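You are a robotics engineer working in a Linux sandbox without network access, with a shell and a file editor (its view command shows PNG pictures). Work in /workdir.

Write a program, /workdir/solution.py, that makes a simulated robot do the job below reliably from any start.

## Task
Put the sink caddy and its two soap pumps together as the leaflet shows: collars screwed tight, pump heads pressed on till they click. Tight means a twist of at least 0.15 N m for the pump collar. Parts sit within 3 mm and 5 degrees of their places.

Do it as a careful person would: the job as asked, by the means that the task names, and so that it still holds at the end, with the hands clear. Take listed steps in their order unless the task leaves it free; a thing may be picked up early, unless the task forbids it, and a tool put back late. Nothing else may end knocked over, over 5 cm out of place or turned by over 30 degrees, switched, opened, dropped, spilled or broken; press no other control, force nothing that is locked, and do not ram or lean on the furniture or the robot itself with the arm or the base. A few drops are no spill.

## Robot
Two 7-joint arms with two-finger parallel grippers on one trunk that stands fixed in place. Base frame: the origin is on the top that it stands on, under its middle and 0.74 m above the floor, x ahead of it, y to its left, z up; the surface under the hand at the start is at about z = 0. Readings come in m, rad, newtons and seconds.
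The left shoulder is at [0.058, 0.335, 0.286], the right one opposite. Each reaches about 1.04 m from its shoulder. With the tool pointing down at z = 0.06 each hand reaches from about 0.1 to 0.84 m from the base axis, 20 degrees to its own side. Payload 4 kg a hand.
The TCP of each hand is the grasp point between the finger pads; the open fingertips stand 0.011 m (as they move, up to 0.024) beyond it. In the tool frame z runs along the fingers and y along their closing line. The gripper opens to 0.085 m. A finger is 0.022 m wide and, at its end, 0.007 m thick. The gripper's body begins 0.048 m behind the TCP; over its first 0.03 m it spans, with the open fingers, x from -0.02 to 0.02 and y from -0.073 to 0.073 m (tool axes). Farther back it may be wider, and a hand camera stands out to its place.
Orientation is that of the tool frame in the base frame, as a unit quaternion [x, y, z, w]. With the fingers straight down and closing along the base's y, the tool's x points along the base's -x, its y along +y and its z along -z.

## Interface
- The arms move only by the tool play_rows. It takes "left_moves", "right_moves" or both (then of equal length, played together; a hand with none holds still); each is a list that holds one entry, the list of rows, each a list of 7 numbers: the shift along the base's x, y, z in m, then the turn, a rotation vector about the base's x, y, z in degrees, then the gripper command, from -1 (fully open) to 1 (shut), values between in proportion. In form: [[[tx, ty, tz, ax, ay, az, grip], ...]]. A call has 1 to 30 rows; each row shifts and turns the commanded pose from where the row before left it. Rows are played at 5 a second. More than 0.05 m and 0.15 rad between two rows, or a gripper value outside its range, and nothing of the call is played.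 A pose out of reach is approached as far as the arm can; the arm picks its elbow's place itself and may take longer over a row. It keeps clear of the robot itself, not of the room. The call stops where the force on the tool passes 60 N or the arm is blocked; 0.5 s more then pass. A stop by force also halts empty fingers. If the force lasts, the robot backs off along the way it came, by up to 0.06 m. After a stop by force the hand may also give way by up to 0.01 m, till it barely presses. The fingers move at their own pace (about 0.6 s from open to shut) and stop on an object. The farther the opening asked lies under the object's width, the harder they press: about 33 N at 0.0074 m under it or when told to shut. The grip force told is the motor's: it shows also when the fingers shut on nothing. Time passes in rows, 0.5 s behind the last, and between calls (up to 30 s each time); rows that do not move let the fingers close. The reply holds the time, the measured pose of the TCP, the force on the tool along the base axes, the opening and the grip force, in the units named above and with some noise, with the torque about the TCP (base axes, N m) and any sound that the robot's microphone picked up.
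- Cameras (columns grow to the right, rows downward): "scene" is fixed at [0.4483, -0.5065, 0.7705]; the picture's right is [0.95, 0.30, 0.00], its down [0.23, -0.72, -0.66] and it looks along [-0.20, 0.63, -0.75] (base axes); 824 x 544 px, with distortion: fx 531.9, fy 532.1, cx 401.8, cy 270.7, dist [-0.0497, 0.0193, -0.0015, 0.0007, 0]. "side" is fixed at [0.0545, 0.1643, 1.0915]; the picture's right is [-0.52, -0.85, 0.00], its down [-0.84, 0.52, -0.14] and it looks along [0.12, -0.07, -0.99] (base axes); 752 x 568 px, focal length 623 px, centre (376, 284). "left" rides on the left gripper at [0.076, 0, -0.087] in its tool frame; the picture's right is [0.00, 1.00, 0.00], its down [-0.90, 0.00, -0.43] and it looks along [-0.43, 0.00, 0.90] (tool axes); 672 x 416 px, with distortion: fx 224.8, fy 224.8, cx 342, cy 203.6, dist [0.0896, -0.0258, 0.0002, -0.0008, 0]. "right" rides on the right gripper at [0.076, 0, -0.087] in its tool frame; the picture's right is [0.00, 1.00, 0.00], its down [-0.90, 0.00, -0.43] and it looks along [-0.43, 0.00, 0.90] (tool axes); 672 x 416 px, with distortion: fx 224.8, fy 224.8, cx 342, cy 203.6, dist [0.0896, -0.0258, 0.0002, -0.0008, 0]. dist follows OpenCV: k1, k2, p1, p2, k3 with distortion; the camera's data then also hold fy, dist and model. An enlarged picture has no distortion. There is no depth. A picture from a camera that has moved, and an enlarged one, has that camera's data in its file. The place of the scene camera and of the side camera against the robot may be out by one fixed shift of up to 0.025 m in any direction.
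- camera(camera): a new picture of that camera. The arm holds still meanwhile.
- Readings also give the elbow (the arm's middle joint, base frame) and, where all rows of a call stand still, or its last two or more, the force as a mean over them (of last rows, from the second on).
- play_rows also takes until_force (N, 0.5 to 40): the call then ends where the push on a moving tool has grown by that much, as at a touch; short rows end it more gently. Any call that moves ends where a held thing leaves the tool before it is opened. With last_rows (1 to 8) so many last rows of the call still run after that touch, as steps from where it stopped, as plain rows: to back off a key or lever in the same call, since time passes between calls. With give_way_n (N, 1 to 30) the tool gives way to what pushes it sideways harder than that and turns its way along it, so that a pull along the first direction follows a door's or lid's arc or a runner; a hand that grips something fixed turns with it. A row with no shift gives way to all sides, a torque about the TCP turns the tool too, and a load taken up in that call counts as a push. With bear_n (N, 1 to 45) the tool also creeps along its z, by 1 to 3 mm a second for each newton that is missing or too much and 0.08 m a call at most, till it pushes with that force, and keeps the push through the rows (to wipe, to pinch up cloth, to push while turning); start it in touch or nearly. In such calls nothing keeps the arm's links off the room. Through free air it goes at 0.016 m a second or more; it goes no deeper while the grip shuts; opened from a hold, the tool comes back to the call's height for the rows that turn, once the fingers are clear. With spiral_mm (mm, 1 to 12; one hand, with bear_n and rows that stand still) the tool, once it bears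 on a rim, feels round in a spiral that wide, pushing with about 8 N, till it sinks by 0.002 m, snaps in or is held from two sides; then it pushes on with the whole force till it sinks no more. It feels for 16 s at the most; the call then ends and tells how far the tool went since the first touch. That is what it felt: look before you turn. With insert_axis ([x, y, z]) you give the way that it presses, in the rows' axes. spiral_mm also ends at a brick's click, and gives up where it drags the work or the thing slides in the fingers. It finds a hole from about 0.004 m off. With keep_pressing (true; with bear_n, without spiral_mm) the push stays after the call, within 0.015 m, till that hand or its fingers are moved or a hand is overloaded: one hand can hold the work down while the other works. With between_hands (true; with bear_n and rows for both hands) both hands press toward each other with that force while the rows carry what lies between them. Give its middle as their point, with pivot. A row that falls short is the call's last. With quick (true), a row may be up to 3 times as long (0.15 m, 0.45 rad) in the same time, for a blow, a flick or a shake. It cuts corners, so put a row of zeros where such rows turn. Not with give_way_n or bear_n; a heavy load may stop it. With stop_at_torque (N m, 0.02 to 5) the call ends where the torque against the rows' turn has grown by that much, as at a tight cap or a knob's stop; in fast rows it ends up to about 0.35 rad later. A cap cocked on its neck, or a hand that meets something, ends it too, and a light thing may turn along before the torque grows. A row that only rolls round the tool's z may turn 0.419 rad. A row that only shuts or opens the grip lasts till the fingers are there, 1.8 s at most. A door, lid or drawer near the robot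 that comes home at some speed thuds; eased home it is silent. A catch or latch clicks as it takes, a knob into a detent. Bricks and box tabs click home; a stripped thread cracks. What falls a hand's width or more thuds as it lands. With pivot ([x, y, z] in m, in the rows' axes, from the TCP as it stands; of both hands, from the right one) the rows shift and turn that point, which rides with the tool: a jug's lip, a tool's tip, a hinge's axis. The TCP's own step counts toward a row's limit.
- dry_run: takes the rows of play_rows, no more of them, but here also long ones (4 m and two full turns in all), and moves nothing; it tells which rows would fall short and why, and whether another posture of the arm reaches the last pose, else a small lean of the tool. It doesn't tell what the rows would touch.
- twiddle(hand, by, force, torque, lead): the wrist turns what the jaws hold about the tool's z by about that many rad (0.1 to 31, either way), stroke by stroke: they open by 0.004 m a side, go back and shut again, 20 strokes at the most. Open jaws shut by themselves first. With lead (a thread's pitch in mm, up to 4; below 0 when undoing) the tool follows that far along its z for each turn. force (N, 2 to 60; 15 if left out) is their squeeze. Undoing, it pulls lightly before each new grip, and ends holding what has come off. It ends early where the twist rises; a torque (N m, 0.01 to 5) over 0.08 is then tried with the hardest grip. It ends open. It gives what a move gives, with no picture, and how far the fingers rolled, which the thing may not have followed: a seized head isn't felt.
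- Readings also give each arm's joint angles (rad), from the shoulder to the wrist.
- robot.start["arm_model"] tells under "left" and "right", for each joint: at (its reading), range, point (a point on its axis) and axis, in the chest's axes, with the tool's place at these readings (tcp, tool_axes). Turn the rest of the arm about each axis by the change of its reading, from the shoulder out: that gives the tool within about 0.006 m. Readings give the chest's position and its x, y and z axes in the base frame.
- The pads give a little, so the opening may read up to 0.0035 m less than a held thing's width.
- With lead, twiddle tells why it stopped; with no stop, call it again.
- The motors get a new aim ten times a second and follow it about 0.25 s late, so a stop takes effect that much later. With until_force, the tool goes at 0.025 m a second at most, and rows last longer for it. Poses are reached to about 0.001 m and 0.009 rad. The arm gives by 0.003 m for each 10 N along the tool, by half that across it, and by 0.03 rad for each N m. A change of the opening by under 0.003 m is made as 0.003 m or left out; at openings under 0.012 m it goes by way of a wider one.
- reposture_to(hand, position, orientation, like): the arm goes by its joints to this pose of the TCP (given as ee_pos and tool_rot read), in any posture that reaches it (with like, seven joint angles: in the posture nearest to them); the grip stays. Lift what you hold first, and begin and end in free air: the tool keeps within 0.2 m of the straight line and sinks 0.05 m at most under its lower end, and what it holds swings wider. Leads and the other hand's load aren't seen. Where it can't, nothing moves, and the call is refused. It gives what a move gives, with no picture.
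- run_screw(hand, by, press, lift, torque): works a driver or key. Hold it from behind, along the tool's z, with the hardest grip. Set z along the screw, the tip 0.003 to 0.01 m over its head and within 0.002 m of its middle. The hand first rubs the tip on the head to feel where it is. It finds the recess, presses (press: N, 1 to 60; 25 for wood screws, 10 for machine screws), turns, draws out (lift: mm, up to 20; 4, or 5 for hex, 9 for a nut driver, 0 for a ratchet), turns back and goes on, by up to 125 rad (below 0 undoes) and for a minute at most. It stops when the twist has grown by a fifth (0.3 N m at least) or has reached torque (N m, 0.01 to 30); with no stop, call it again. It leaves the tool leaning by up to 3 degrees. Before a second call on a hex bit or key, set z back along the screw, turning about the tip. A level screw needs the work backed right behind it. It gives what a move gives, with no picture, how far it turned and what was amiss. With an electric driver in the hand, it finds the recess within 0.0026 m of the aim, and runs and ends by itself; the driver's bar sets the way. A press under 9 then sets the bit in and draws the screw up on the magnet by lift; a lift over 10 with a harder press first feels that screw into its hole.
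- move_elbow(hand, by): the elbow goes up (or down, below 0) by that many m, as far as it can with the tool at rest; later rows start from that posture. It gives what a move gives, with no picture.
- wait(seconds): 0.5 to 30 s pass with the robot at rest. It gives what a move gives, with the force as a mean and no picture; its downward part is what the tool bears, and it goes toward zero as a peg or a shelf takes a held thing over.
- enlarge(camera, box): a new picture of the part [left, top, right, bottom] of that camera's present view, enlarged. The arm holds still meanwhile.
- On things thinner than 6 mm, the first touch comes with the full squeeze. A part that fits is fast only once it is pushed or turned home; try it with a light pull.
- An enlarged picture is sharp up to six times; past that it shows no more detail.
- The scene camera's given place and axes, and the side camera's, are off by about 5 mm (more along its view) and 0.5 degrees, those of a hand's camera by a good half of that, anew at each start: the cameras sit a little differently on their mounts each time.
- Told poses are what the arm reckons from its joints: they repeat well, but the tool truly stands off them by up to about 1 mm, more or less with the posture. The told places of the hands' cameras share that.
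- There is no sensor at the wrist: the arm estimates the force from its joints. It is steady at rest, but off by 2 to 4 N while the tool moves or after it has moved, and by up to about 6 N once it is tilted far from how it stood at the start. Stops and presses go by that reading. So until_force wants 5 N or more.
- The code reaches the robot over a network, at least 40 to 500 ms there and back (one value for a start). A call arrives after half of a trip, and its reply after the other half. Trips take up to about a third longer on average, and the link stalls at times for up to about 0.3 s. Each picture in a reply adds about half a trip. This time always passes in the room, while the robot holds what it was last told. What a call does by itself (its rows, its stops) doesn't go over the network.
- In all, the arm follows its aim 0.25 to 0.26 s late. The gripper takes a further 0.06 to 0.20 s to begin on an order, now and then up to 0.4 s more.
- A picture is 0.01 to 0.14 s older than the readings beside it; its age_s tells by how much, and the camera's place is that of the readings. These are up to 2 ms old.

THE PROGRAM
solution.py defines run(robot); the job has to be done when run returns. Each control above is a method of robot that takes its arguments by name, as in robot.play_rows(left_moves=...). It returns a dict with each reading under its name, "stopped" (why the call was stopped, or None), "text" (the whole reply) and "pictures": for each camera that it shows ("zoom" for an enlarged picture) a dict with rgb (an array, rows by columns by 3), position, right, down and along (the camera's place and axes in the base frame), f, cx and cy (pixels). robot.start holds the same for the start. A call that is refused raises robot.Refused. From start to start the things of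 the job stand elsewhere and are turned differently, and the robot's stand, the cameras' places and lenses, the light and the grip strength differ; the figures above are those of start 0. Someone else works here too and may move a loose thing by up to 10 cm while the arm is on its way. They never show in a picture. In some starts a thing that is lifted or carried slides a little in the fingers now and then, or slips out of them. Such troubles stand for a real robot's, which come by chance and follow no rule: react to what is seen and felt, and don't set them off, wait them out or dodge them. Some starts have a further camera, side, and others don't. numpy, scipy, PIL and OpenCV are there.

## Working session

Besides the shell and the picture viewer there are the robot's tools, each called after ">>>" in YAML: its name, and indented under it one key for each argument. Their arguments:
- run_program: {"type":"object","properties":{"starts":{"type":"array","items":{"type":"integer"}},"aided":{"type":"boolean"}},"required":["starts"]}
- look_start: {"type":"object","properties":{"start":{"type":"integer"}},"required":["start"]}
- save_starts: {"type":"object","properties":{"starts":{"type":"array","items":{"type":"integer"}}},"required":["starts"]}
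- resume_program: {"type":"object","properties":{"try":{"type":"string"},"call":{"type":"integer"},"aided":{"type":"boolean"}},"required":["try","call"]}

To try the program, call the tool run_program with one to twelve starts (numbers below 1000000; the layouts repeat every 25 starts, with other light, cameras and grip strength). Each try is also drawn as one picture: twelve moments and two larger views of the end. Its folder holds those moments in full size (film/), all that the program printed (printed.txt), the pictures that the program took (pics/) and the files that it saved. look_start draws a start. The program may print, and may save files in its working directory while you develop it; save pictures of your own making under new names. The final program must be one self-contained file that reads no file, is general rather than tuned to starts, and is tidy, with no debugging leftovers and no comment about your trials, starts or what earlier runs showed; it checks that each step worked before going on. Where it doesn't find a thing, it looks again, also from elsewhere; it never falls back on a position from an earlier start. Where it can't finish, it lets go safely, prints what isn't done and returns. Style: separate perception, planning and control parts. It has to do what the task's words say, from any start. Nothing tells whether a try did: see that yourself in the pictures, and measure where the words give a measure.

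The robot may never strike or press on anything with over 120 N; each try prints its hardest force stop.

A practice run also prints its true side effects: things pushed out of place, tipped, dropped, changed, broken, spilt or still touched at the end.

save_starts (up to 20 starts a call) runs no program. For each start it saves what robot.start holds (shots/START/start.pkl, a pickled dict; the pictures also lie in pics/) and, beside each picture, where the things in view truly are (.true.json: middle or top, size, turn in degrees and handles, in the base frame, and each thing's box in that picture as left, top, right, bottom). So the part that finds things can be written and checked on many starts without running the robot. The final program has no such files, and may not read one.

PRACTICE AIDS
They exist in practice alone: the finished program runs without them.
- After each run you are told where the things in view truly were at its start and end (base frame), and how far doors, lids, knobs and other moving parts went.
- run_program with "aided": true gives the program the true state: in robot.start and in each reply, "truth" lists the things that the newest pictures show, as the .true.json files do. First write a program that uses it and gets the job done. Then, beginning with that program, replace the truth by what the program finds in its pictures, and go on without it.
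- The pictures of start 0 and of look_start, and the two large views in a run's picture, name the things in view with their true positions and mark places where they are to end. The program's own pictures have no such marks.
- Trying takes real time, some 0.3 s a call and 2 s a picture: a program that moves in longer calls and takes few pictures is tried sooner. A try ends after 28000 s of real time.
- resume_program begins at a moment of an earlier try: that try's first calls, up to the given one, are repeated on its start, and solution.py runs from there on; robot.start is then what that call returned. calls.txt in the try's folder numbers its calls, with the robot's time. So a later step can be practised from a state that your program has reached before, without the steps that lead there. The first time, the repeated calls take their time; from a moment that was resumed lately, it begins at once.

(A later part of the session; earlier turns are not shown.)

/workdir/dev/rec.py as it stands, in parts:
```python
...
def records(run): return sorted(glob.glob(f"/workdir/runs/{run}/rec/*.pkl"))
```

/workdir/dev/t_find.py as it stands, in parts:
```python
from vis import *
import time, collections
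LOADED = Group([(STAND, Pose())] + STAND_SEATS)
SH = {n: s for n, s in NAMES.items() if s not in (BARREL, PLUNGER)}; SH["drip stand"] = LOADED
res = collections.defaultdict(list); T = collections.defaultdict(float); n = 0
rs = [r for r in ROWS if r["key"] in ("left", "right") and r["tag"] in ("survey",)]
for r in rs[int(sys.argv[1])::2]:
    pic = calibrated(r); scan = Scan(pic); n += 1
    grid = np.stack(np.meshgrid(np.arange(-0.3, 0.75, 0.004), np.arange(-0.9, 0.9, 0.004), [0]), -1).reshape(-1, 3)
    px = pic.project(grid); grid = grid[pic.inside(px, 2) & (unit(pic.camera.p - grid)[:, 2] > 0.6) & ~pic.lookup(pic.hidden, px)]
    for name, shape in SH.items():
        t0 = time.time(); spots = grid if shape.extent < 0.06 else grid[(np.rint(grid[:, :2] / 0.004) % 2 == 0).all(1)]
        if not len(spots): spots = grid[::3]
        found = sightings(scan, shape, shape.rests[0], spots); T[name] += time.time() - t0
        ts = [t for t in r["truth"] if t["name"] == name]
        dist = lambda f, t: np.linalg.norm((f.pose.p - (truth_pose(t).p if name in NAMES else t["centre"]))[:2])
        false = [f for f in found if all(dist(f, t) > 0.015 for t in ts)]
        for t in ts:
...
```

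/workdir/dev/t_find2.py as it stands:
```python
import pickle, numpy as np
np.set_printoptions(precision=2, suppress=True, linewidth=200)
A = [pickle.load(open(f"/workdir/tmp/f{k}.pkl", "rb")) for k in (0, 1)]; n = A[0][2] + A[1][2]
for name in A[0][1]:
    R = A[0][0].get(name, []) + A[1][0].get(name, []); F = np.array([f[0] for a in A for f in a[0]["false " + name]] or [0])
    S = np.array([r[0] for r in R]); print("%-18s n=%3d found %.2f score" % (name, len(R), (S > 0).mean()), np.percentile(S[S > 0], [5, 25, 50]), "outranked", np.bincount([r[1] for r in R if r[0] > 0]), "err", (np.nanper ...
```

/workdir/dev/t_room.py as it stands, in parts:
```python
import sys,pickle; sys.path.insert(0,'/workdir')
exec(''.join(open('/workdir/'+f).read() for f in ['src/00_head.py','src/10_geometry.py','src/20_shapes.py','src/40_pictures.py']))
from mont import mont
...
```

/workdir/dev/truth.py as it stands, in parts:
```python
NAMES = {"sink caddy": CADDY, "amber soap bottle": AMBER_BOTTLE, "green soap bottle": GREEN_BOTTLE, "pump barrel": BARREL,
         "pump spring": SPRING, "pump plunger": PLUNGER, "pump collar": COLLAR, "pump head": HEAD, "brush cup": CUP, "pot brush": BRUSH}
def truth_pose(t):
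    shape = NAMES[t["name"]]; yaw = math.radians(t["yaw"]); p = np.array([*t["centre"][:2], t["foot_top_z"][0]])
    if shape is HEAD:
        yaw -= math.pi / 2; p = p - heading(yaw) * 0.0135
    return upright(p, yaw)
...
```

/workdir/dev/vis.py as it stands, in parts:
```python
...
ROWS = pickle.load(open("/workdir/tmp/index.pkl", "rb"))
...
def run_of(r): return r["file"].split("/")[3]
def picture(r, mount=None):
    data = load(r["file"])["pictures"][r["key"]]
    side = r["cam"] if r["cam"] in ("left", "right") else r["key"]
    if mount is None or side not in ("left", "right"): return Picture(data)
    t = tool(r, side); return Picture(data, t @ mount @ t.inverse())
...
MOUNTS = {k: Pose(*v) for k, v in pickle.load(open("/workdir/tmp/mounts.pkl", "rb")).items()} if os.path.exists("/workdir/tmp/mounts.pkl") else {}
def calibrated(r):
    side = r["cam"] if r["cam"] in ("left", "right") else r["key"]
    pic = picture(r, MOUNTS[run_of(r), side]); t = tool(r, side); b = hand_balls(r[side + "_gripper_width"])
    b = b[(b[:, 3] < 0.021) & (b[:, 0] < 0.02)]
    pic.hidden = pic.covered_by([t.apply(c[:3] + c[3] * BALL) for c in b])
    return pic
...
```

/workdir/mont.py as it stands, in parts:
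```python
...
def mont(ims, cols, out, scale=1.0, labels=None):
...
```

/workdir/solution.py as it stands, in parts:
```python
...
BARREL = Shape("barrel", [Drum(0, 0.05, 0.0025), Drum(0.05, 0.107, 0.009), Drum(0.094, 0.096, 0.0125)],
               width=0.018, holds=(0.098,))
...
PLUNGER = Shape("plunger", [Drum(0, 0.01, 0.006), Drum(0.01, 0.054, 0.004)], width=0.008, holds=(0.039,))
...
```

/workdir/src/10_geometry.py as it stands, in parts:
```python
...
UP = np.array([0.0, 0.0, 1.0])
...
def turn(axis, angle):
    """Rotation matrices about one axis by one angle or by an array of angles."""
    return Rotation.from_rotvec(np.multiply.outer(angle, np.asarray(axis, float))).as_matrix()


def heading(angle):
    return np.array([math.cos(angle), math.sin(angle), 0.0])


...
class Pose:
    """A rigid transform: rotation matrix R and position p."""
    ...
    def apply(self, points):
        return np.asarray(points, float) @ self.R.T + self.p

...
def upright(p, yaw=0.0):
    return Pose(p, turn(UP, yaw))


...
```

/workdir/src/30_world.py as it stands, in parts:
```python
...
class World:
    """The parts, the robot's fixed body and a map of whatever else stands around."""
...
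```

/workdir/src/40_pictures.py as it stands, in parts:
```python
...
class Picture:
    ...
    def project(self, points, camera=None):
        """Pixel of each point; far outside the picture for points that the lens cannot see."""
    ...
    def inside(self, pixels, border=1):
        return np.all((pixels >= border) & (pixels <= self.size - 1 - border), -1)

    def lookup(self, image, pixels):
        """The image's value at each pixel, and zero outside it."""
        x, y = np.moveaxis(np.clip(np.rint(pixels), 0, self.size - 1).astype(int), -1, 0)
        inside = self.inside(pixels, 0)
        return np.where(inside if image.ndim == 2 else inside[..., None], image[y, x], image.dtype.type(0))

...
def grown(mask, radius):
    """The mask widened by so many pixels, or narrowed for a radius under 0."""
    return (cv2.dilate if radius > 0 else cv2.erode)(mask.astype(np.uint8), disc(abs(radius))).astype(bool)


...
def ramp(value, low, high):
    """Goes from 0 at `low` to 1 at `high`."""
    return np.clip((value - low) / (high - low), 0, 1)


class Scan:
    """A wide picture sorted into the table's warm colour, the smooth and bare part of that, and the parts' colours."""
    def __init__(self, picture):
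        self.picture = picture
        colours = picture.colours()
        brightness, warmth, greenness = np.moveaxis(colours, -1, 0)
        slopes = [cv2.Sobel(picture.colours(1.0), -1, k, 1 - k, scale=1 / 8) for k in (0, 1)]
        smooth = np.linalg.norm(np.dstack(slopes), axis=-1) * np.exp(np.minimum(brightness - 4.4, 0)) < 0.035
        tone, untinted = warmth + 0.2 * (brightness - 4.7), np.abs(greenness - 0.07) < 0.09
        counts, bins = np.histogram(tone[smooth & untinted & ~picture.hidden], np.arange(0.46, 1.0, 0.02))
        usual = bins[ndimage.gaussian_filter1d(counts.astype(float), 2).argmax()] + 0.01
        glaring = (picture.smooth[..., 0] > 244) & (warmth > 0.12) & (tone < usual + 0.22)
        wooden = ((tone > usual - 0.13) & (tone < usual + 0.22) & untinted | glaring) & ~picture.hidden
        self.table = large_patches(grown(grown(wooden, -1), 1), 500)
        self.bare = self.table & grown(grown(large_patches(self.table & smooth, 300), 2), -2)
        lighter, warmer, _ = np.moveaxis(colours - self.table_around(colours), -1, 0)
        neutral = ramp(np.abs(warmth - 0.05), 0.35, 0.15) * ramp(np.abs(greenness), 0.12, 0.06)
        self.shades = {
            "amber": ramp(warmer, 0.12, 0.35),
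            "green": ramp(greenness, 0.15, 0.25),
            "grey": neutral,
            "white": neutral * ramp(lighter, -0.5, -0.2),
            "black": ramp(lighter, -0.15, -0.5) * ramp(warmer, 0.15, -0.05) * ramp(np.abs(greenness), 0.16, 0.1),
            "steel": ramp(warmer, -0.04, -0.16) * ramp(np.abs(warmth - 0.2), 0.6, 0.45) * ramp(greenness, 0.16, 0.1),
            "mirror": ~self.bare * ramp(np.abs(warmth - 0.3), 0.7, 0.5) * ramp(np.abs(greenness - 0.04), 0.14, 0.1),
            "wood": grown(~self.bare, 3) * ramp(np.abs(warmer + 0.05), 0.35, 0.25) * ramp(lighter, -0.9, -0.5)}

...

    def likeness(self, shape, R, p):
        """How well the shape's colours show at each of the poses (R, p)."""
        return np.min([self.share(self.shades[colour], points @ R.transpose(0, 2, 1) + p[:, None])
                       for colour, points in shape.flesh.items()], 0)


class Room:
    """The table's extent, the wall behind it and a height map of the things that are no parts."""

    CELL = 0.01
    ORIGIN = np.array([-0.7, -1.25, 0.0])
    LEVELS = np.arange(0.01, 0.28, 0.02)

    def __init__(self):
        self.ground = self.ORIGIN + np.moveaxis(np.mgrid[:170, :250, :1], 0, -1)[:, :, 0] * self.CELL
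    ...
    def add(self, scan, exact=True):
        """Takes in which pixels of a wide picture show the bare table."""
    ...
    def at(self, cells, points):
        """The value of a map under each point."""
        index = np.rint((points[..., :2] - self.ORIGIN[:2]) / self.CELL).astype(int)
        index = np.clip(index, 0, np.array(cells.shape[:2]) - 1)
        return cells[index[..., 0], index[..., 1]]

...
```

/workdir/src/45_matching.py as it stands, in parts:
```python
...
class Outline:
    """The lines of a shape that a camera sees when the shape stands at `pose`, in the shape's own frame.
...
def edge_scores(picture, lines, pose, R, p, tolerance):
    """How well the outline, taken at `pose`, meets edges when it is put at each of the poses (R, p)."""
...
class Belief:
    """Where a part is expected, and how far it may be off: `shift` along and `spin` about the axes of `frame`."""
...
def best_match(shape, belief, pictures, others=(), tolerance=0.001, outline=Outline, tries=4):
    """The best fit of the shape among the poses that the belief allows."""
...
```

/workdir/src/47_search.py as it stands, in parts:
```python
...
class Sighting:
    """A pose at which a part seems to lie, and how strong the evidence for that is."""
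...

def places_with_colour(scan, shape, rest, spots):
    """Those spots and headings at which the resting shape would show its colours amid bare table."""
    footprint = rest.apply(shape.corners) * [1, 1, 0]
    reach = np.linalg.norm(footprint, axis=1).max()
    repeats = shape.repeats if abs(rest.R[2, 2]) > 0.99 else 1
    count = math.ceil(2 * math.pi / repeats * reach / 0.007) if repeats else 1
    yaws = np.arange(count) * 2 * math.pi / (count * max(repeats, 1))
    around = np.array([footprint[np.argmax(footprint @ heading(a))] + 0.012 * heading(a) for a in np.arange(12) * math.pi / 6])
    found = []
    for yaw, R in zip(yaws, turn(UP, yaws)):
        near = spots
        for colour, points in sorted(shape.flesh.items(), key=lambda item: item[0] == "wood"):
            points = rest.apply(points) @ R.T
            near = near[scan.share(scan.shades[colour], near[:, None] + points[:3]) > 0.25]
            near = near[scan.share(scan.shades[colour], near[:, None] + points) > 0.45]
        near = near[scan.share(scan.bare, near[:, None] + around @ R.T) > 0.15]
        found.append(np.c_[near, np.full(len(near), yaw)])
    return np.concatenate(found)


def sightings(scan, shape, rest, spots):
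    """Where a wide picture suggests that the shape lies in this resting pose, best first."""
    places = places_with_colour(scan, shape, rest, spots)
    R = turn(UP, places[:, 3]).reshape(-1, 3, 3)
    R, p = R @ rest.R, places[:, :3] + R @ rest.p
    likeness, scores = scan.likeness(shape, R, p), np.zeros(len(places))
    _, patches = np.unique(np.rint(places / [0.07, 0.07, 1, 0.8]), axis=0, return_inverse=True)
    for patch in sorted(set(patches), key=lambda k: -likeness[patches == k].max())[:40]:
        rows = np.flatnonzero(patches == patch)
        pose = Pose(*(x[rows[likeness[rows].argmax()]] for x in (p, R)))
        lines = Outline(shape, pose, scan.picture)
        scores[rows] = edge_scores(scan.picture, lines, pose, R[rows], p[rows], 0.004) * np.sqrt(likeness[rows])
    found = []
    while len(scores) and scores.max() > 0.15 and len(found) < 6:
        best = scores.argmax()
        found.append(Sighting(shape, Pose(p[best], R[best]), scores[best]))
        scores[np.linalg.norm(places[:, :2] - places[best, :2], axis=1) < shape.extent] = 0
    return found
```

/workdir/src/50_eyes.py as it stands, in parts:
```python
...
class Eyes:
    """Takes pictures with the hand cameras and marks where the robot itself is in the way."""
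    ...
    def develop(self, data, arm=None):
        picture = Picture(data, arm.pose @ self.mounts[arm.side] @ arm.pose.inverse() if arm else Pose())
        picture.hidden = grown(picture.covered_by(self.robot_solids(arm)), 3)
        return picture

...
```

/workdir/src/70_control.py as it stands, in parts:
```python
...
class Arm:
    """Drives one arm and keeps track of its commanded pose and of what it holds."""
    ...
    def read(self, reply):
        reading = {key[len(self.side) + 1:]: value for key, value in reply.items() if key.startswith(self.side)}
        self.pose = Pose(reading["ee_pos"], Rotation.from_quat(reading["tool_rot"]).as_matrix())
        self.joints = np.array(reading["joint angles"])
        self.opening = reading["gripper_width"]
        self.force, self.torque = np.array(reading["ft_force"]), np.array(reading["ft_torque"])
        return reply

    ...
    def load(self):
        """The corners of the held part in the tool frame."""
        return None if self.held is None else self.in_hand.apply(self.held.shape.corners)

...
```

```bash
cd /workdir; python - <<'EOF'
p = "src/47_search.py"; s = open(p).read()
a = s.index("def places_with_colour")
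s = s[:a] + '''def places_with_colour(scan, shape, rest, spots):
    """Rows (x, y, 0, heading, merit) for where the resting shape would show its colours amid bare table."""
    flesh = {colour: rest.apply(points) for colour, points in sorted(shape.flesh.items(), key=lambda item: item[0] == "wood")}
    for colour, points in flesh.items():
        inmost = min(points, key=lambda point: math.hypot(*point[:2]))
        pixels = 1 + int(math.hypot(*inmost[:2]) * scan.picture.focal[0] / (scan.picture.camera.p[2] - inmost[2]))
        spots = spots[scan.picture.lookup(grown(scan.shades[colour] > 0.4, pixels), scan.picture.project(spots + UP * inmost[2]))]
    footprint = rest.apply(shape.corners) * [1, 1, 0]
    around = np.array([footprint[np.argmax(footprint @ heading(a))] + 0.01 * heading(a) for a in np.arange(12) * math.pi / 6])
    repeats = shape.repeats if abs(rest.R[2, 2]) > 0.99 else 1
    count = math.ceil(2 * math.pi / repeats * np.linalg.norm(footprint, axis=1).max() / 0.008) if repeats else 1
    found = []
    for yaw in np.arange(count) * 2 * math.pi / (count * max(repeats, 1)):
        R, near, merit = turn(UP, yaw), spots, np.ones(len(spots))
        for colour, points in flesh.items():
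            for some, least in ((points[:3], 0.25), (points, 0.45)):
                share = scan.share(scan.shades[colour], near[:, None] + some @ R.T)
                near, merit, share = (x[share > least] for x in (near, merit, share))
            merit = np.minimum(merit, share)
        ring = near[:, None] + around @ R.T
        merit *= ramp(scan.share(scan.table, ring), 0.1, 0.6) * (1 - scan.share(scan.shades[next(iter(flesh))], ring))
        found.append(np.c_[near, np.full(len(near), yaw), merit][merit > 0.15])
    return np.concatenate(found)


def sightings(scan, shape, rest, spots):
    """Where a wide picture suggests that the shape lies in this resting pose, best first."""
    places = places_with_colour(scan, shape, rest, spots)
    R = turn(UP, places[:, 3]).reshape(-1, 3, 3)
    R, p = R @ rest.R, places[:, :3] + R @ rest.p
    merits, scores = places[:, 4], np.zeros(len(places))
    _, patches = np.unique(np.rint(places[:, :4] / [0.08, 0.08, 1, 1]), axis=0, return_inverse=True)
    for patch in sorted(set(patches), key=lambda k: -merits[patches == k].max())[:50]:
        rows = np.flatnonzero(patches == patch)
        pose = Pose(*(x[rows[merits[rows].argmax()]] for x in (p, R)))
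        lines = Outline(shape, pose, scan.picture)
        scores[rows] = edge_scores(scan.picture, lines, pose, R[rows], p[rows], 0.004) * np.sqrt(merits[rows])
    found = []
    while len(scores) and scores.max() > 0.15 and len(found) < 8:
        best = scores.argmax()
        found.append(Sighting(shape, Pose(p[best], R[best]), scores[best]))
        scores[np.linalg.norm(places[:, :2] - places[best, :2], axis=1) < shape.extent] = 0
    return found
'''
open(p, "w").write(s)
p = "src/40_pictures.py"; s = open(p).read()
a = s.index("    def likeness(self, shape, R, p):"); b = s.index("class Room:")
s = s[:a].rstrip() + "\n\n\n" + s[b:]
open(p, "w").write(s)

# faithful offline Eyes for recordings
open("dev/offline.py", "w").write('''from vis import *
class FakeRobot:
    Refused = Exception
    def __init__(s, run): s.start = load(records(run)[0])
_c = {}
def rig(run):
    if run not in _c:
        robot = FakeRobot(run); arms = [Arm(robot, side) for side in ("left", "right")]
        world = World([a.kinematics.shoulder for a in arms], Room()); eyes = Eyes.__new__(Eyes); eyes.arms = arms; eyes.world = world
        eyes.mounts = {a.side: MOUNTS[run, a.side] for a in arms}; _c[run] = (arms, world, eyes)
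    return _c[run]
def developed(r):
    arms, world, eyes = rig(run_of(r)); d = load(r["file"])
    for a in arms: a.read(d)
    side = r["cam"] if r["cam"] in ("left", "right") else r["key"]
    return eyes.develop(d["pictures"][r["key"]], {a.side: a for a in arms}.get(side))
''')
p = "dev/t_find.py"; s = open(p).read()
s = s.replace("from vis import *", "from offline import *").replace("pic = calibrated(r); scan = Scan(pic); n += 1", """pic = developed(r); scan = Scan(pic); n += 1; room = rig(run_of(r))[1].room
    if not room.views:
        for q in ROWS:
            if run_of(q) == run_of(r) and q["tag"] in ("start", "survey") and q["key"] != "zoom": room.add(Scan(developed(q)))""")
s = s.replace("& ~pic.lookup(pic.hidden, px)]", "& ~pic.lookup(pic.hidden, px) & room.at(room.table, grid)]")
open(p, "w").write(s)
EOF
cd dev; export OMP_NUM_THREADS=1; time (python t_find.py 0 & python t_find.py 1; wait); python t_find2.py
```

```text
sink caddy         n= 38 found 0.95 score [0.46 0.56 0.62] outranked [34  1  0  1] err [ 5.  11.5] false/pic 4.2 [0.25 0.38 0.59] t 0.96
amber soap bottle  n= 29 found 1.00 score [0.48 0.53 0.56] outranked [29] err [3.2 7. ] false/pic 0.4 [0.23 0.4  0.5 ] t 0.03
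green soap bottle  n= 32 found 1.00 score [0.42 0.5  0.59] outranked [26  6] err [ 4.5 10.5] false/pic 0.7 [0.34 0.59 0.67] t 0.03
pump spring        n= 72 found 0.94 score [0.37 0.41 0.46] outranked [39 16  8  4  1] err [2.5 5.7] false/pic 7.3 [0.33 0.47 0.8 ] t 0.11
pump collar        n= 78 found 1.00 score [0.5  0.61 0.67] outranked [76  1  1] err [2.8 5.9] false/pic 5.7 [0.25 0.43 0.6 ] t 0.06
pump head          n= 63 found 0.95 score [0.47 0.6  0.65] outranked [53  4  2  1] err [2.7 6.1] false/pic 7.2 [0.33 0.48 0.77] t 0.59
brush cup          n= 32 found 0.94 score [0.35 0.44 0.5 ] outranked [20  6  1  1  1  0  1] err [3.6 8.6] false/pic 7.3 [0.29 0.4  0.84] t 0.15
pot brush          n= 32 found 0.75 score [0.26 0.34 0.4 ] outranked [19  2  1  0  0  1  1] err [4.3 8.5] false/pic 7.2 [0.24 0.32 0.45] t 0.21
drip stand         n= 15 found 0.93 score [0.29 0.39 0.46] outranked [14] err [ 4.4 12.6] false/pic 2.2 [0.21 0.3  0.57] t 0.84
real	4m24.901s
user	8m11.492s
sys	0m3.008s
```

```bash
cd /workdir/dev; cat > t_find3.py <<'EOF'
from offline import *
A = [pickle.load(open(f"/workdir/tmp/f{k}.pkl", "rb")) for k in (0, 1)]; byf = {r["file"]: r for r in ROWS if r["key"] in ("left", "right")}
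ims = []; labs = []
def add(f, P, lab, half=36):
    pic = developed(byf[f]); x, y = pic.project(np.array(P)); im = pic.rgb[..., ::-1].copy(); im[pic.hidden] = im[pic.hidden] * 0.7 + [0, 0, 70]
    ims.append(cv2.resize(cv2.getRectSubPix(im, (2 * half,) * 2, (float(x), float(y))), (200, 200), interpolation=cv2.INTER_CUBIC)); labs.append(lab)
for name in A[0][1]:
    for r in A[0][0].get(name, []) + A[1][0].get(name, []):
        if r[0] == 0: add(r[3], r[4], "miss " + name[-7:], 70 if name in ("sink caddy", "drip stand") else 36)
for name in A[0][1]:
    for sc, f, p in sorted([f for a in A for f in a[0]["false " + name]], key=lambda f: -f[0])[:5]: add(f, p + UP * 0.01, "%s %.2f" % (name[-7:] if "bottle" not in name else name[:5], sc), 70 if name in ("sink caddy", "drip stand") else 36)
mont(ims, 10, "/workdir/tmp/m.png", 1, labs)
EOF
python t_find3.py
```

```text
(no output)
```

View /workdir/tmp/m.png

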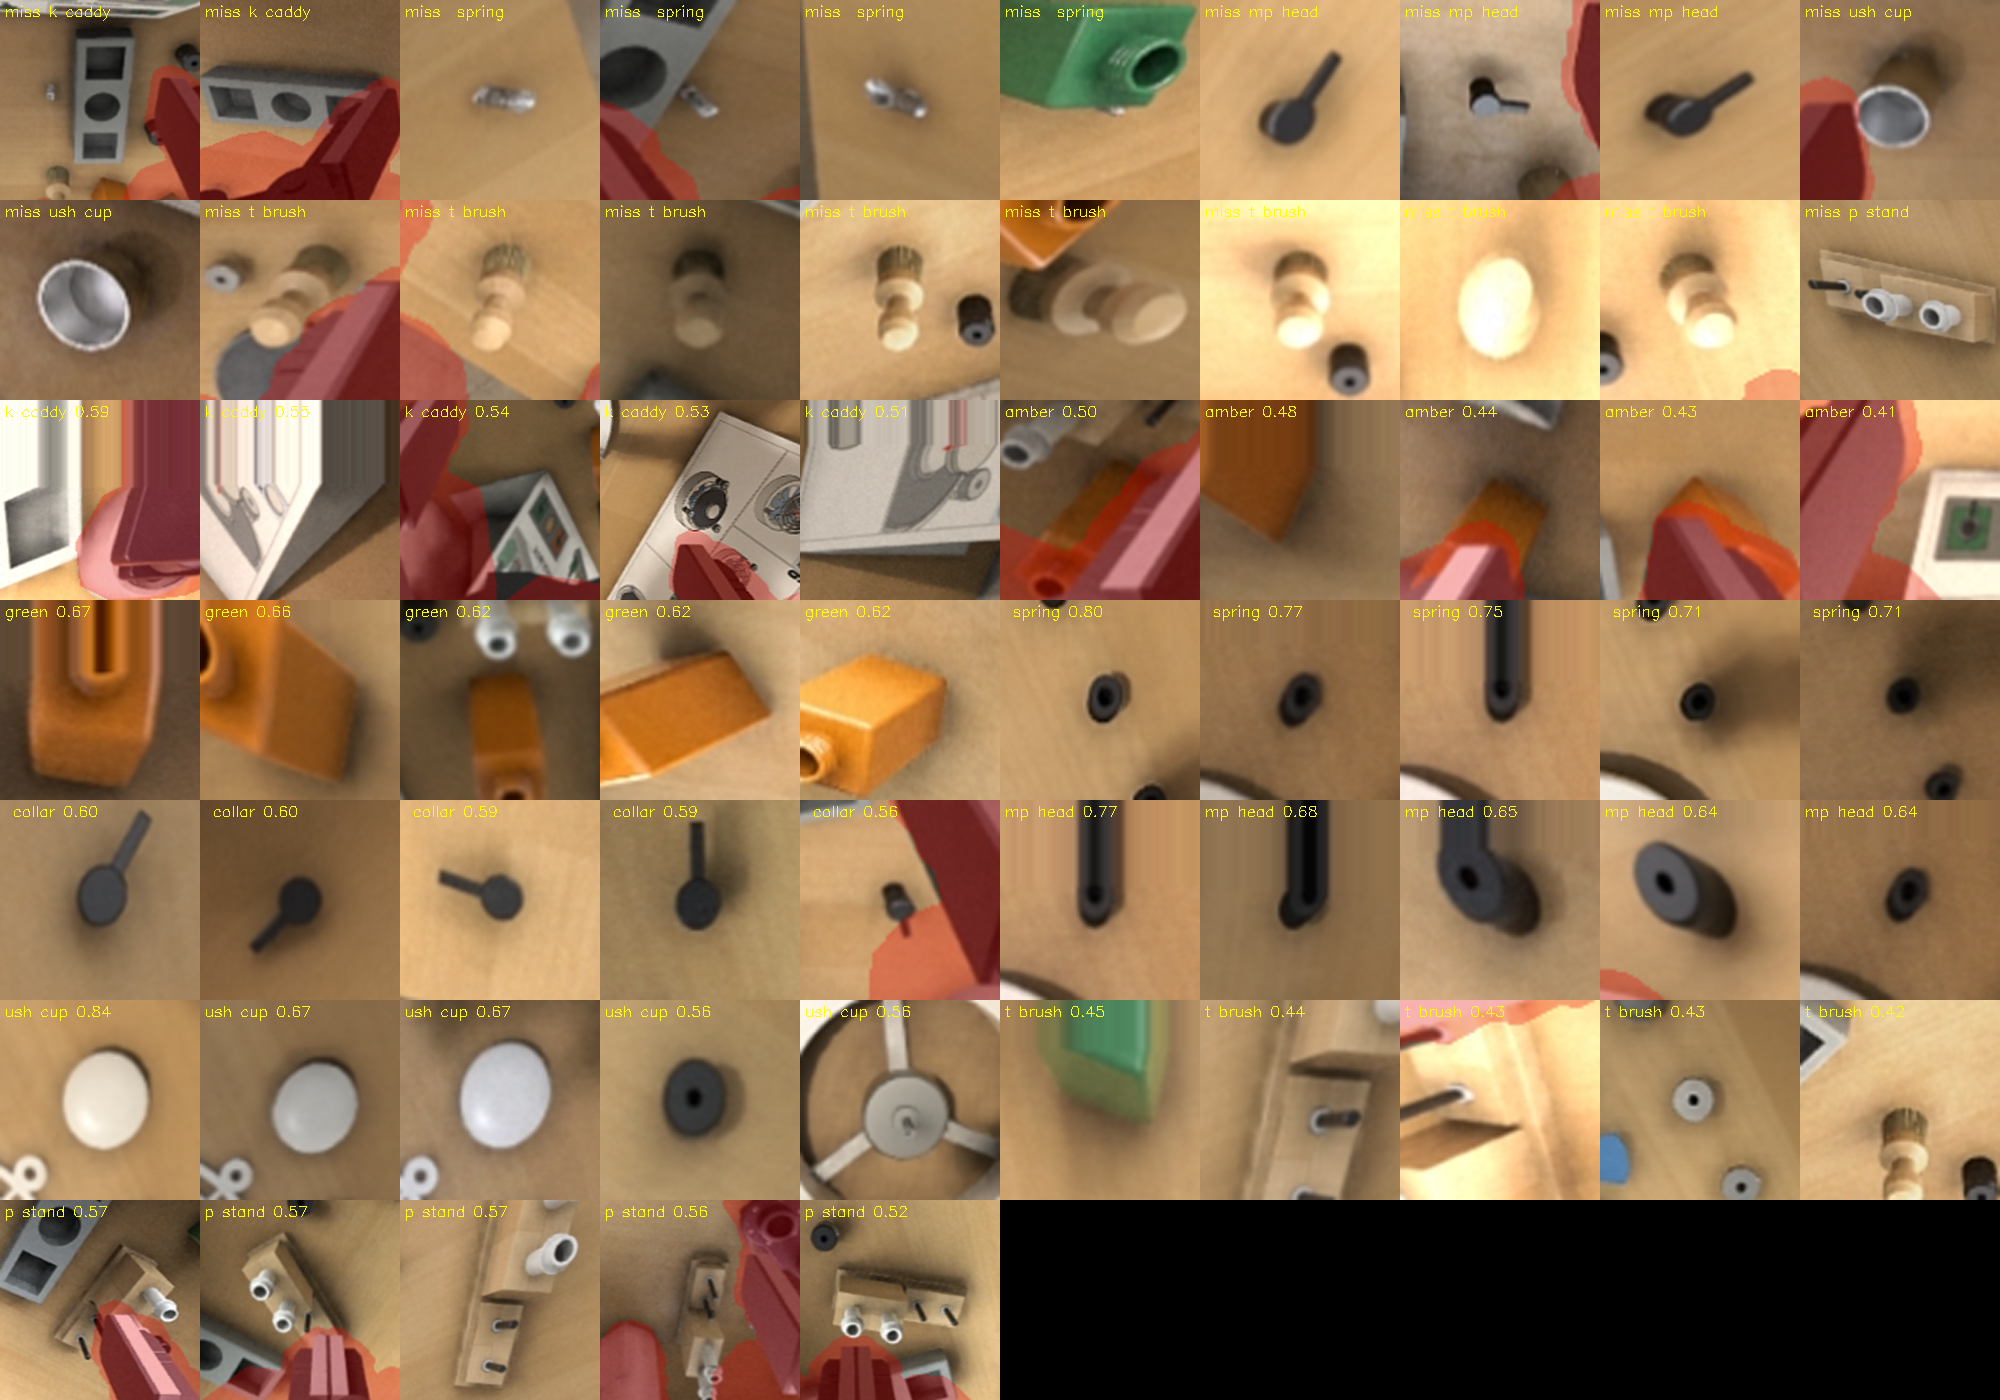

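```bash
cd /workdir; python - <<'EOF'
p = "src/40_pictures.py"; s = open(p).read()
s = s.replace('''"green": ramp(greenness, 0.15, 0.25),''', '''"green": ramp(greenness, 0.15, 0.25) * ramp(warmth, 0.7, 0.4),''')
s = s.replace('''"steel": ramp(warmer, -0.04, -0.16) * ramp(np.abs(warmth - 0.2), 0.6, 0.45) * ramp(greenness, 0.16, 0.1),''',
 '''"steel": ramp(warmer, -0.04, -0.16) * ramp(warmth, -0.4, -0.2) * ramp(greenness, 0.16, 0.1) * ramp(lighter, -1, -0.6),''')
s = s.replace('''"wood": grown(~self.bare, 3) * ramp(np.abs(warmer + 0.05), 0.35, 0.25) * ramp(lighter, -0.9, -0.5)}''',
 '''"wood": grown(grown(~smooth, 5), -4) * ramp(np.abs(warmer), 0.45, 0.3) * ramp(lighter, -1.1, -0.7)}''')
s = s.replace('''"mirror": ~self.bare * ramp(np.abs(warmth - 0.3), 0.7, 0.5) * ramp(np.abs(greenness - 0.04), 0.14, 0.1),''',
 '''"mirror": np.maximum(neutral, 0.6 * ~self.bare * ramp(np.abs(warmer), 0.6, 0.4)),''')
open(p, "w").write(s)
EOF
cd dev; cat > t_conf.py <<'EOF'
from offline import *
import collections, time
SH = {n: s for n, s in NAMES.items() if s not in (BARREL, PLUNGER)}
rs = [r for r in ROWS if r["key"] == "zoom" and r["tag"].startswith("zoom")]
out = []
for r in rs[int(sys.argv[1])::2]:
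    name = r["tag"][5:]; pic = developed(r); ts = [t for t in r["truth"] if t["name"] == name]
    if not ts: continue
    t = min(ts, key=lambda t: np.linalg.norm(pic.project(np.array(t["centre"])) - pic.size / 2))
    if not pic.inside(pic.project(np.array(t["centre"])), 30) or pic.lookup(pic.hidden, pic.project(np.array(t["centre"]))): continue
    for n, shape in SH.items():
        if not 0.4 < max(t["size"]) / (2 * shape.extent) < 1.7 and n != name: continue
        if "bottle" in n and "bottle" in name and n != name: continue
        pose = truth_pose(t) if n == name else upright([*t["centre"][:2], 0], np.radians(t["yaw"])); best = None; t0 = time.time()
        for yaw in ([0] if n == name or not shape.repeats else np.arange(0, 2 * np.pi / shape.repeats, 0.7)):
            p = upright(pose.p + np.r_[np.random.normal(0, 0.002, 2), 0], pose.yaw + yaw + np.random.normal(0, 0.003 / shape.extent))
            m = best_match(shape, Belief(p, Pose(p.p), [0.004, 0.004, 0.001], [0.2, 0.2, np.degrees(0.006 / shape.extent) if shape.repeats else 1e-3]), [pic], tolerance=max(0.0012, shape.extent / 40), tries=3)
            if best is None or m.support > best.support: best = m
        out.append((n, name, best.support, r["file"], time.time() - t0, np.linalg.norm(best.pose.p - pose.p)))
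pickle.dump(out, open(f"/workdir/tmp/c{sys.argv[1]}.pkl", "wb"))
EOF
cat > t_conf2.py <<'EOF'
import pickle, numpy as np
np.set_printoptions(precision=2, suppress=True, linewidth=200)
A = sum((pickle.load(open(f"/workdir/tmp/c{k}.pkl", "rb")) for k in (0, 1)), [])
for n in sorted({a[0] for a in A}):
    T = [a for a in A if a[0] == a[1] == n]
    print(n, len(T), "true", np.percentile([a[2] for a in T], [0, 5, 25, 50]), "t %.2f" % np.mean([a[4] for a in T]), " false:", sorted([(round(float(max(a[2] for a in A if a[0] == n and a[1] == m)), 2), m) for m in {a[1] for a in A if a[0] == n and a[1] != n}], reverse=True)[:4])
print(sorted({a[1] for a in A}))
EOF
export OMP_NUM_THREADS=1; time (python t_conf.py 0 & python t_conf.py 1; wait); python t_conf2.py
```

```text
amber soap bottle 12 true [0.65 0.67 0.69 0.74] t 0.12  false: [(0.54, 'pump barrel'), (0.45, 'drip stand'), (0.42, 'pump plunger'), (0.37, 'fan housing')]
brush cup 12 true [0.55 0.62 0.72 0.75] t 0.05  false: [(0.36, 'green soap bottle'), (0.33, 'pump barrel'), (0.31, 'amber soap bottle'), (0.27, 'pump collar')]
green soap bottle 12 true [0.63 0.64 0.66 0.71] t 0.12  false: [(0.55, 'pump barrel'), (0.46, 'drip stand'), (0.42, 'pump plunger'), (0.4, 'fan housing')]
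pot brush 12 true [0.63 0.64 0.64 0.67] t 0.05  false: [(0.47, 'grease filter'), (0.38, 'brush cup'), (0.33, 'impeller'), (0.32, 'green soap bottle')]
pump collar 24 true [0.59 0.64 0.69 0.72] t 0.05  false: [(0.35, 'pump plunger'), (0.33, 'brush cup'), (0.28, 'thumb nut'), (0.27, 'pump head')]
pump head 24 true [0.65 0.7  0.74 0.77] t 0.11  false: [(0.33, 'amber soap bottle'), (0.32, 'pump plunger'), (0.31, 'pump barrel'), (0.3, 'grease filter')]
pump spring 24 true [0.56 0.57 0.61 0.64] t 0.08  false: [(0.43, 'pump plunger'), (0.36, 'spinner nut'), (0.33, 'pump head'), (0.31, 'pump collar')]
sink caddy 12 true [0.77 0.8  0.87 0.91] t 0.11  false: [(0.25, 'pump barrel'), (0.21, 'grease filter'), (0.21, 'amber soap bottle'), (0.19, 'fan grille')]
['amber soap bottle', 'brush cup', 'drip stand', 'fan grille', 'fan housing', 'grease filter', 'green soap bottle', 'impeller', 'pot brush', 'pump barrel', 'pump collar', 'pump head', 'pump plunger', 'pump spring', 'sink caddy', 'spinner nut', 'thumb nut']
real	1m56.968s
user	3m47.737s
sys	0m0.692s
```

```bash
cd /workdir; cat dev/m2.py; for r in 011 012 013 014; do echo == $r; tail -12 runs/${r}_start75/calls.txt | cut -c1-170; done; cat runs/012_start75/log.txt | cut -c1-330 | tail -20
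```

```text
def run(robot):
    j = Job(robot); j.resync()
    P = j.at(PLUNGER, j.seat(-1, 0).p).pose.p; log("plunger", P)
    part = j.at(COLLAR, np.array([0.296, 0.287, 0]))
    seat = upright([*P[:2], 0.111])
    dock = j.fetch(part, seat, 0.162); arm = dock.arm
    arm.in_hand = dock.grasp.tool.inverse()
    j.travel(arm, dock.hover)
    goal = dock.way[0]
    arm.move(goal.raised(0.056), step=0.02)
    hit = arm.feel(goal.raised(-0.006)); log("feel", hit, arm.pose.p - goal.p, arm.force); j.spy(P + UP * 0.02)
    part.pose, arm.held = arm.pose @ arm.in_hand, None
    def spin(angle, rise, **k):
        n = math.ceil(abs(angle) / 0.4)
        st = arm.play([[0, 0, rise / n, 0, 0, math.degrees(angle / n), arm.squeeze]] * n, **k)
        log("spin", angle, st, arm.pose.p, arm.joints[6], arm.force, arm.torque)
    for i in range(5):
        arm.set_opening(0.041); spin(1.9 - arm.joints[6], 0); arm.set_opening(0.0295); spin(-3.6, -0.003 * 3.6 / 6.283, stop_at_torque=0.15); j.spy(P + UP * 0.02)
    arm.set_opening(0.041); spin(1.0 - arm.joints[6], 0)
    for i in range(6):
        r = j.raw(arm, "twiddle", hand=arm.side, by=2, force=15, torque=0.22, lead=3); j.spy(P + UP * 0.02)
        if r.get("fingers rolled", 2) < 1.9 or r["stopped"]: break
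    arm.squeeze = 1 - 2 * arm.opening / 0.085
    arm.move(arm.aim.raised(0.08)); j.resync()
    P = j.at(PLUNGER, j.seat(-1, 0).p).pose.p; log("plunger", P)
    part = j.at(HEAD, np.array([0.368, 0.349, 0]))
    seat = upright([*P[:2], 0.15], j.caddy.pose.yaw + math.pi / 2)
    dock = j.fetch(part, seat, 0.162); arm = dock.arm
    arm.in_hand = dock.grasp.tool.inverse()
    j.travel(arm, dock.hover); goal = dock.way[0]
    robot.enlarge(camera=arm.side, box=[262, 150, 422, 250]); robot.enlarge(camera=arm.side, box=[242, 200, 442, 324])
    arm.move(goal.raised(0.017), step=0.02); j.spy(P + UP * 0.05)
    for f in (6, 10, 15, 25, 35):
        r = j.raw(arm, "play_rows", **{arm.side + "_moves": [[[0, 0, -0.003, 0, 0, 0, 1]] * 12]}, until_force=f); j.spy(P + UP * 0.05)
        if "click" in r["text"]: break
    r = j.raw(arm, "play_rows", **{arm.side + "_moves": [[[0, 0, 0.003, 0, 0, 0, 1]] * 8]}, until_force=6); j.spy(P + UP * 0.05)
    j.release(dock)
== 011
141 267.1 s move_elbow
142 271.4 s play_rows
143 271.5 s camera
144 272.6 s play_rows
145 274.8 s play_rows
146 275.8 s play_rows
147 276.9 s play_rows
148 277.7 s play_rows
149 277.8 s camera
150 278.0 s enlarge
151 278.3 s camera
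152 278.5 s camera
== 012
170 317.6 s play_rows
171 317.7 s enlarge
172 317.9 s enlarge
173 321.4 s play_rows
174 321.5 s enlarge
175 321.7 s enlarge
176 344.6 s twiddle
177 344.8 s enlarge
178 377.9 s twiddle
179 378.0 s enlarge
180 411.1 s twiddle
181 411.2 s enlarge
== 013
162 305.9 s play_rows
163 307.7 s play_rows
164 309.3 s play_rows
165 310.1 s play_rows
166 311.8 s play_rows
167 314.2 s move_elbow
168 317.0 s play_rows
169 318.0 s play_rows
170 321.4 s play_rows
171 321.5 s enlarge
172 323.6 s play_rows
173 328.4 s play_rows
== 014
231 443.9 s enlarge
232 446.0 s play_rows
233 446.2 s enlarge
234 449.3 s play_rows
235 449.4 s enlarge
236 451.7 s play_rows
237 451.8 s enlarge
238 453.5 s play_rows
239 454.5 s play_rows
240 455.6 s play_rows
241 455.7 s camera
242 455.9 s enlarge
    4    0 plunger [0.376 0.093 0.108]
    5    1 plan collar 129 472 [('right', np.float64(0.0), np.float64(2.09), np.float64(0.55)), ('right', np.float64(0.0), np.float64(2.36), np.float64(0.68))]
    7    1 elbow left [ 0.161  0.37  -0.642  1.796  0.251  1.058  1.775] [ 0.326  0.328 -0.408  1.801  0.15   1.04   1.876] [0.64 0.3  0.   1.81 0.   1.03 2.03]
   15    1 travel left 2 [0.0602 0.55   0.33  ] dq 0.76
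   19    1 elbow right [-0.513 -0.358  0.721  1.988  0.234  1.431 -0.4  ] [-1.374 -0.222  0.154  1.974  0.033  1.386 -0.051] [-1.58 -0.22  0.    1.97 -0.    1.39  0.01]
   28    1 travel right 3 [0.296  0.287  0.1658] dq 1.11
   36    1 grip collar 0.0328 [-1.1 -0.8  2.1]
   44    1 elbow right [ 0.937  1.157 -1.093  0.703  0.946  1.606  1.499] [ 1.114  0.998 -0.286  0.724  0.239  1.44   1.745] [ 1.2   0.98  0.    0.73 -0.    1.43  1.85]
   47    1 travel right 2 [0.376  0.093  0.2228] dq 0.19
   49    1   truth [(' bottle', [0.375, 0.093, 0.06], [0.008, 0.112], 12.0, 0), (' barrel', [0.376, 0.093, 0.072], [0.018, 0.125], 58.0, 0), ('plunger', [0.376, 0.093, 0.135], [0.108, 0.162], 27.0, 0), (' collar', [0.376, 0.093, 0.207], [0.191, 0.222], 16.0, 1)]
   49    1 expected [0.3763 0.0928 0.1923]
   53    1   truth [(' bottle', [0.375, 0.093, 0.06], [0.008, 0.112], 12.0, 0), (' barrel', [0.376, 0.093, 0.072], [0.018, 0.125], 58.0, 0), ('plunger', [0.376, 0.093, 0.135], [0.108, 0.162], 27.0, 0), (' collar', [0.376, 0.093, 0.182], [0.166, 0.197], 16.0, 0)]
   59    1 feel True [-0.0003  0.0003 -0.0022] [-0.8 -0.8  1.2]
   61    1   truth [(' bottle', [0.376, 0.093, 0.06], [0.008, 0.112], 12.0, 0), (' barrel', [0.376, 0.093, 0.072], [0.018, 0.125], 58.0, 0), ('plunger', [0.376, 0.093, 0.135], [0.108, 0.162], 27.0, 0), (' collar', [0.376, 0.093, 0.123], [0.108, 0.138], 16.0, 0)]
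  102    1 twiddle {'hand': 'right', 'by': 6.3, 'force': 15, 'torque': 0.25, 'lead': 3} -> None | ['t: 344.6', 'fingers rolled: 6.301', 'strokes: 3'] [0.3752 0.093  0.1368] 0.0 -1.48 0.0504 [-0.7  0.8  0.8] [-0.18 -0.26 -0.04]
  104    1   truth [(' bottle', [0.375, 0.093, 0.06], [0.008, 0.112], 9.0, 0), (' barrel', [0.375, 0.093, 0.072], [0.018, 0.125], 55.0, 0), ('plunger', [0.375, 0.093, 0.135], [0.108, 0.162], 24.0, 0), (' collar', [0.375, 0.093, 0.12], [0.105, 0.135], 15.0, 0)]
  151    1 twiddle {'hand': 'right', 'by': 6.3, 'force': 15, 'torque': 0.25, 'lead': 3} -> None | ['t: 377.9', 'fingers rolled: 6.301', 'strokes: 4'] [0.3744 0.093  0.1348] 0.0 -1.571 0.05 [ 0.4 -2.   1.1] [ 0.39  0.07 -0.1 ]
  153    2   truth [(' bottle', [0.375, 0.093, 0.06], [0.008, 0.112], 9.0, 0), (' barrel', [0.375, 0.093, 0.072], [0.018, 0.125], 55.0, 0), ('plunger', [0.375, 0.093, 0.135], [0.108, 0.162], 24.0, 0), (' collar', [0.375, 0.093, 0.117], [0.102, 0.132], 14.0, 0)]
  217    2 twiddle {'hand': 'right', 'by': 6.3, 'force': 15, 'torque': 0.25, 'lead': 3} -> None | ['t: 411.1', 'fingers rolled: 6.301', 'strokes: 4'] [0.3741 0.093  0.1322] 0.0 -1.595 0.05 [-0.6 -0.9 -0.1] [ 0.08 -0.11 -0.08]
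  219    2   truth [(' bottle', [0.375, 0.093, 0.06], [0.008, 0.112], 9.0, 0), (' barrel', [0.375, 0.093, 0.072], [0.018, 0.125], 55.0, 0), ('plunger', [0.375, 0.093, 0.135], [0.108, 0.162], 27.0, 0), (' collar', [0.375, 0.093, 0.114], [0.099, 0.129], 14.0, 0)]
```

```bash
cd /workdir; cat > solution.py <<'EOF'
import numpy as np
def run(robot):
    out = open("log.txt", "w")
    print(robot.start["right_joint angles"], file=out)
    for by in (0.5, 1.0, 1.5, 0.5, 2.5, 3.0, 1.0):
        r = robot.twiddle(hand="right", by=by, force=15, torque=0.25, lead=3)
        print(by, r["t"], r["right_joint angles"][6], r["right_ee_pos"], r.get("strokes"), r.get("fingers rolled"), r["stopped"], r["right_gripper_width"], file=out, flush=True)
    print(r["text"], file=out)
    for k in range(3):
        r = robot.play_rows(right_moves=[[[0, 0, 0, 0, 0, 20, 0.03]] * 4])
        print("back", r["t"], r["right_joint angles"][6], file=out)
        r = robot.twiddle(hand="right", by=1.2, force=15, torque=0.25, lead=3)
        print(1.2, r["t"], r["right_joint angles"][6], r["right_ee_pos"], r.get("strokes"), r.get("fingers rolled"), r["stopped"], r["right_gripper_width"], file=out, flush=True)
EOF
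```

```text
(no output)
```

>>> resume_program:
  try: "012_start75"
  call: 175
  aided: true

```text
start 75: the program ran to its end; ended at 422 s after 13 calls; force stops 0; side effects: none; picture: runs/018_start75/film.png
truly, at the start (base frame, m): sink caddy middle [0.3, 0.078, 0.018], turned -168.0 degrees; amber soap bottle middle [0.216, 0.221, 0.052], turned -105.0 degrees; pump barrel middle [0.224, -0.188, 0.072], turned 153.0 degrees; pump spring middle [0.14, 0.229, 0.013], turned -145.0 degrees; pump plunger middle [0.143, -0.147, 0.041], turned 153.0 degrees; green soap bottle middle [0.311, -0.231, 0.052], turned -24.0 degrees; pump barrel middle [0.184, -0.168, 0.072], turned 153.0 degrees; pump spring middle [0.415, -0.238, 0.013], turned 7.0 degrees; pump plunger middle [0.108, -0.129, 0.041], turned 153.0 degrees; brush cup middle [0.207, 0.382, 0.024], turned 62.0 degrees; pot brush middle [0.374, 0.276, 0.041], turned 76.0 degrees; pump collar middle [0.296, 0.287, 0.015], turned 55.0 degrees; pump head middle [0.368, 0.349, 0.012], turned -153.0 degrees; pump collar middle [0.098, 0.074, 0.015], turned -171.0 degrees; pump head middle [0.492, -0.011, 0.012], turned -60.0 degrees; thumb nut middle [0.385, 0.608, 0.008], turned 180.0 degrees
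truly, at the end (base frame, m): sink caddy middle [0.3, 0.078, 0.018], turned -168.0 degrees; amber soap bottle middle [0.374, 0.094, 0.06], turned 11.0 degrees; pump barrel middle [0.374, 0.094, 0.072], turned 57.0 degrees; pump plunger middle [0.374, 0.094, 0.135], turned 25.0 degrees; green soap bottle middle [0.227, 0.062, 0.06], turned 12.0 degrees; pump barrel middle [0.227, 0.063, 0.072], turned 12.0 degrees; pump plunger middle [0.108, -0.129, 0.041], turned 153.0 degrees; brush cup middle [0.207, 0.382, 0.024], turned 62.0 degrees; pot brush middle [0.374, 0.276, 0.041], turned 76.0 degrees; pump collar middle [0.374, 0.094, 0.116], turned -41.0 degrees; pump head middle [0.368, 0.349, 0.012], turned -153.0 degrees; pump collar middle [0.098, 0.074, 0.015], turned -171.0 degrees; pump head middle [0.492, -0.011, 0.012], turned -60.0 degrees; leaflet middle [0.601, 0.266, 0.133], turned -86.0 degrees; drip stand middle [0.165, -0.158, 0.038], turned -117.0 degrees; grease filter middle [0.265, 0.515, 0.009], turned 180.0 degrees
```

```bash
cd /workdir; cat runs/018_start75/log.txt
```

```text
[0.829, 0.681, -0.168, 1.454, 0.122, 1.016, 1.337]
0.5 327.1 0.878 [0.3759, 0.0929, 0.1394] 1 0.506 None 0.05
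1.0 333.5 -0.04 [0.3759, 0.0931, 0.1389] 1 0.995 None 0.05
1.5 341.1 -1.375 [0.3756, 0.0927, 0.1383] 2 1.501 None 0.05
0.5 346.7 -1.815 [0.3755, 0.0927, 0.138] 1 0.506 None 0.05
2.5 363.6 -2.168 [0.3749, 0.0929, 0.1371] 2 2.496 None 0.05
3.0 381.0 -2.958 [0.3751, 0.0938, 0.1359] 2 3.002 None 0.0492
1.0 394.3 -2.995 [0.3754, 0.0939, 0.135] 1 0.995 None 0.05
t: 394.3
left_ee_pos: [0.0615, 0.5502, 0.3304]
left_tool_rot: [0.71, 0.705, 0.0, -0.001]
left_ft_force: [4.1, -1.7, 0.2]
left_mean force: [4.08, -1.74, 0.24]
left_ft_torque: [0.28, 0.74, 0.09]
left_gripper_width: 0.0168
left_grasp_force: 0.0
left_joint angles: [-0.817, -0.283, 0.543, 1.981, 0.148, 1.405, -0.246]
left_elbow: [-0.0231, 0.251, 0.691]
right_ee_pos: [0.3754, 0.0939, 0.135]
right_tool_rot: [-0.332, 0.943, 0.004, 0.0]
right_ft_force: [-0.4, -0.2, -1.1]
right_mean force: [-0.35, -0.21, -1.07]
right_ft_torque: [0.01, -0.18, -0.08]
right_gripper_width: 0.05
right_grasp_force: 0.0
right_joint angles: [1.311, 0.742, 0.674, 1.485, -0.506, 1.086, -2.995]
right_elbow: [0.14, -0.054, 0.5931]
chest position: [0.0001, 0.0, 0.2858]
chest axes: [[1.0, 0.0, 0.0], [0.0, 1.0, 0.0], [0.0, 0.0, 1.0]]
fingers rolled: 0.995
strokes: 1
back 395.9 -2.201
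1.2 403.2 -3.06 [0.3756, 0.0944, 0.1351] 2 1.204 None 0.0492
back 404.9 -2.204
1.2 412.2 -3.032 [0.3748, 0.0947, 0.1346] 2 1.204 None 0.0492
back 414.6 -2.182
1.2 421.9 -2.971 [0.3746, 0.0942, 0.133] 2 1.204 None 0.0504
```

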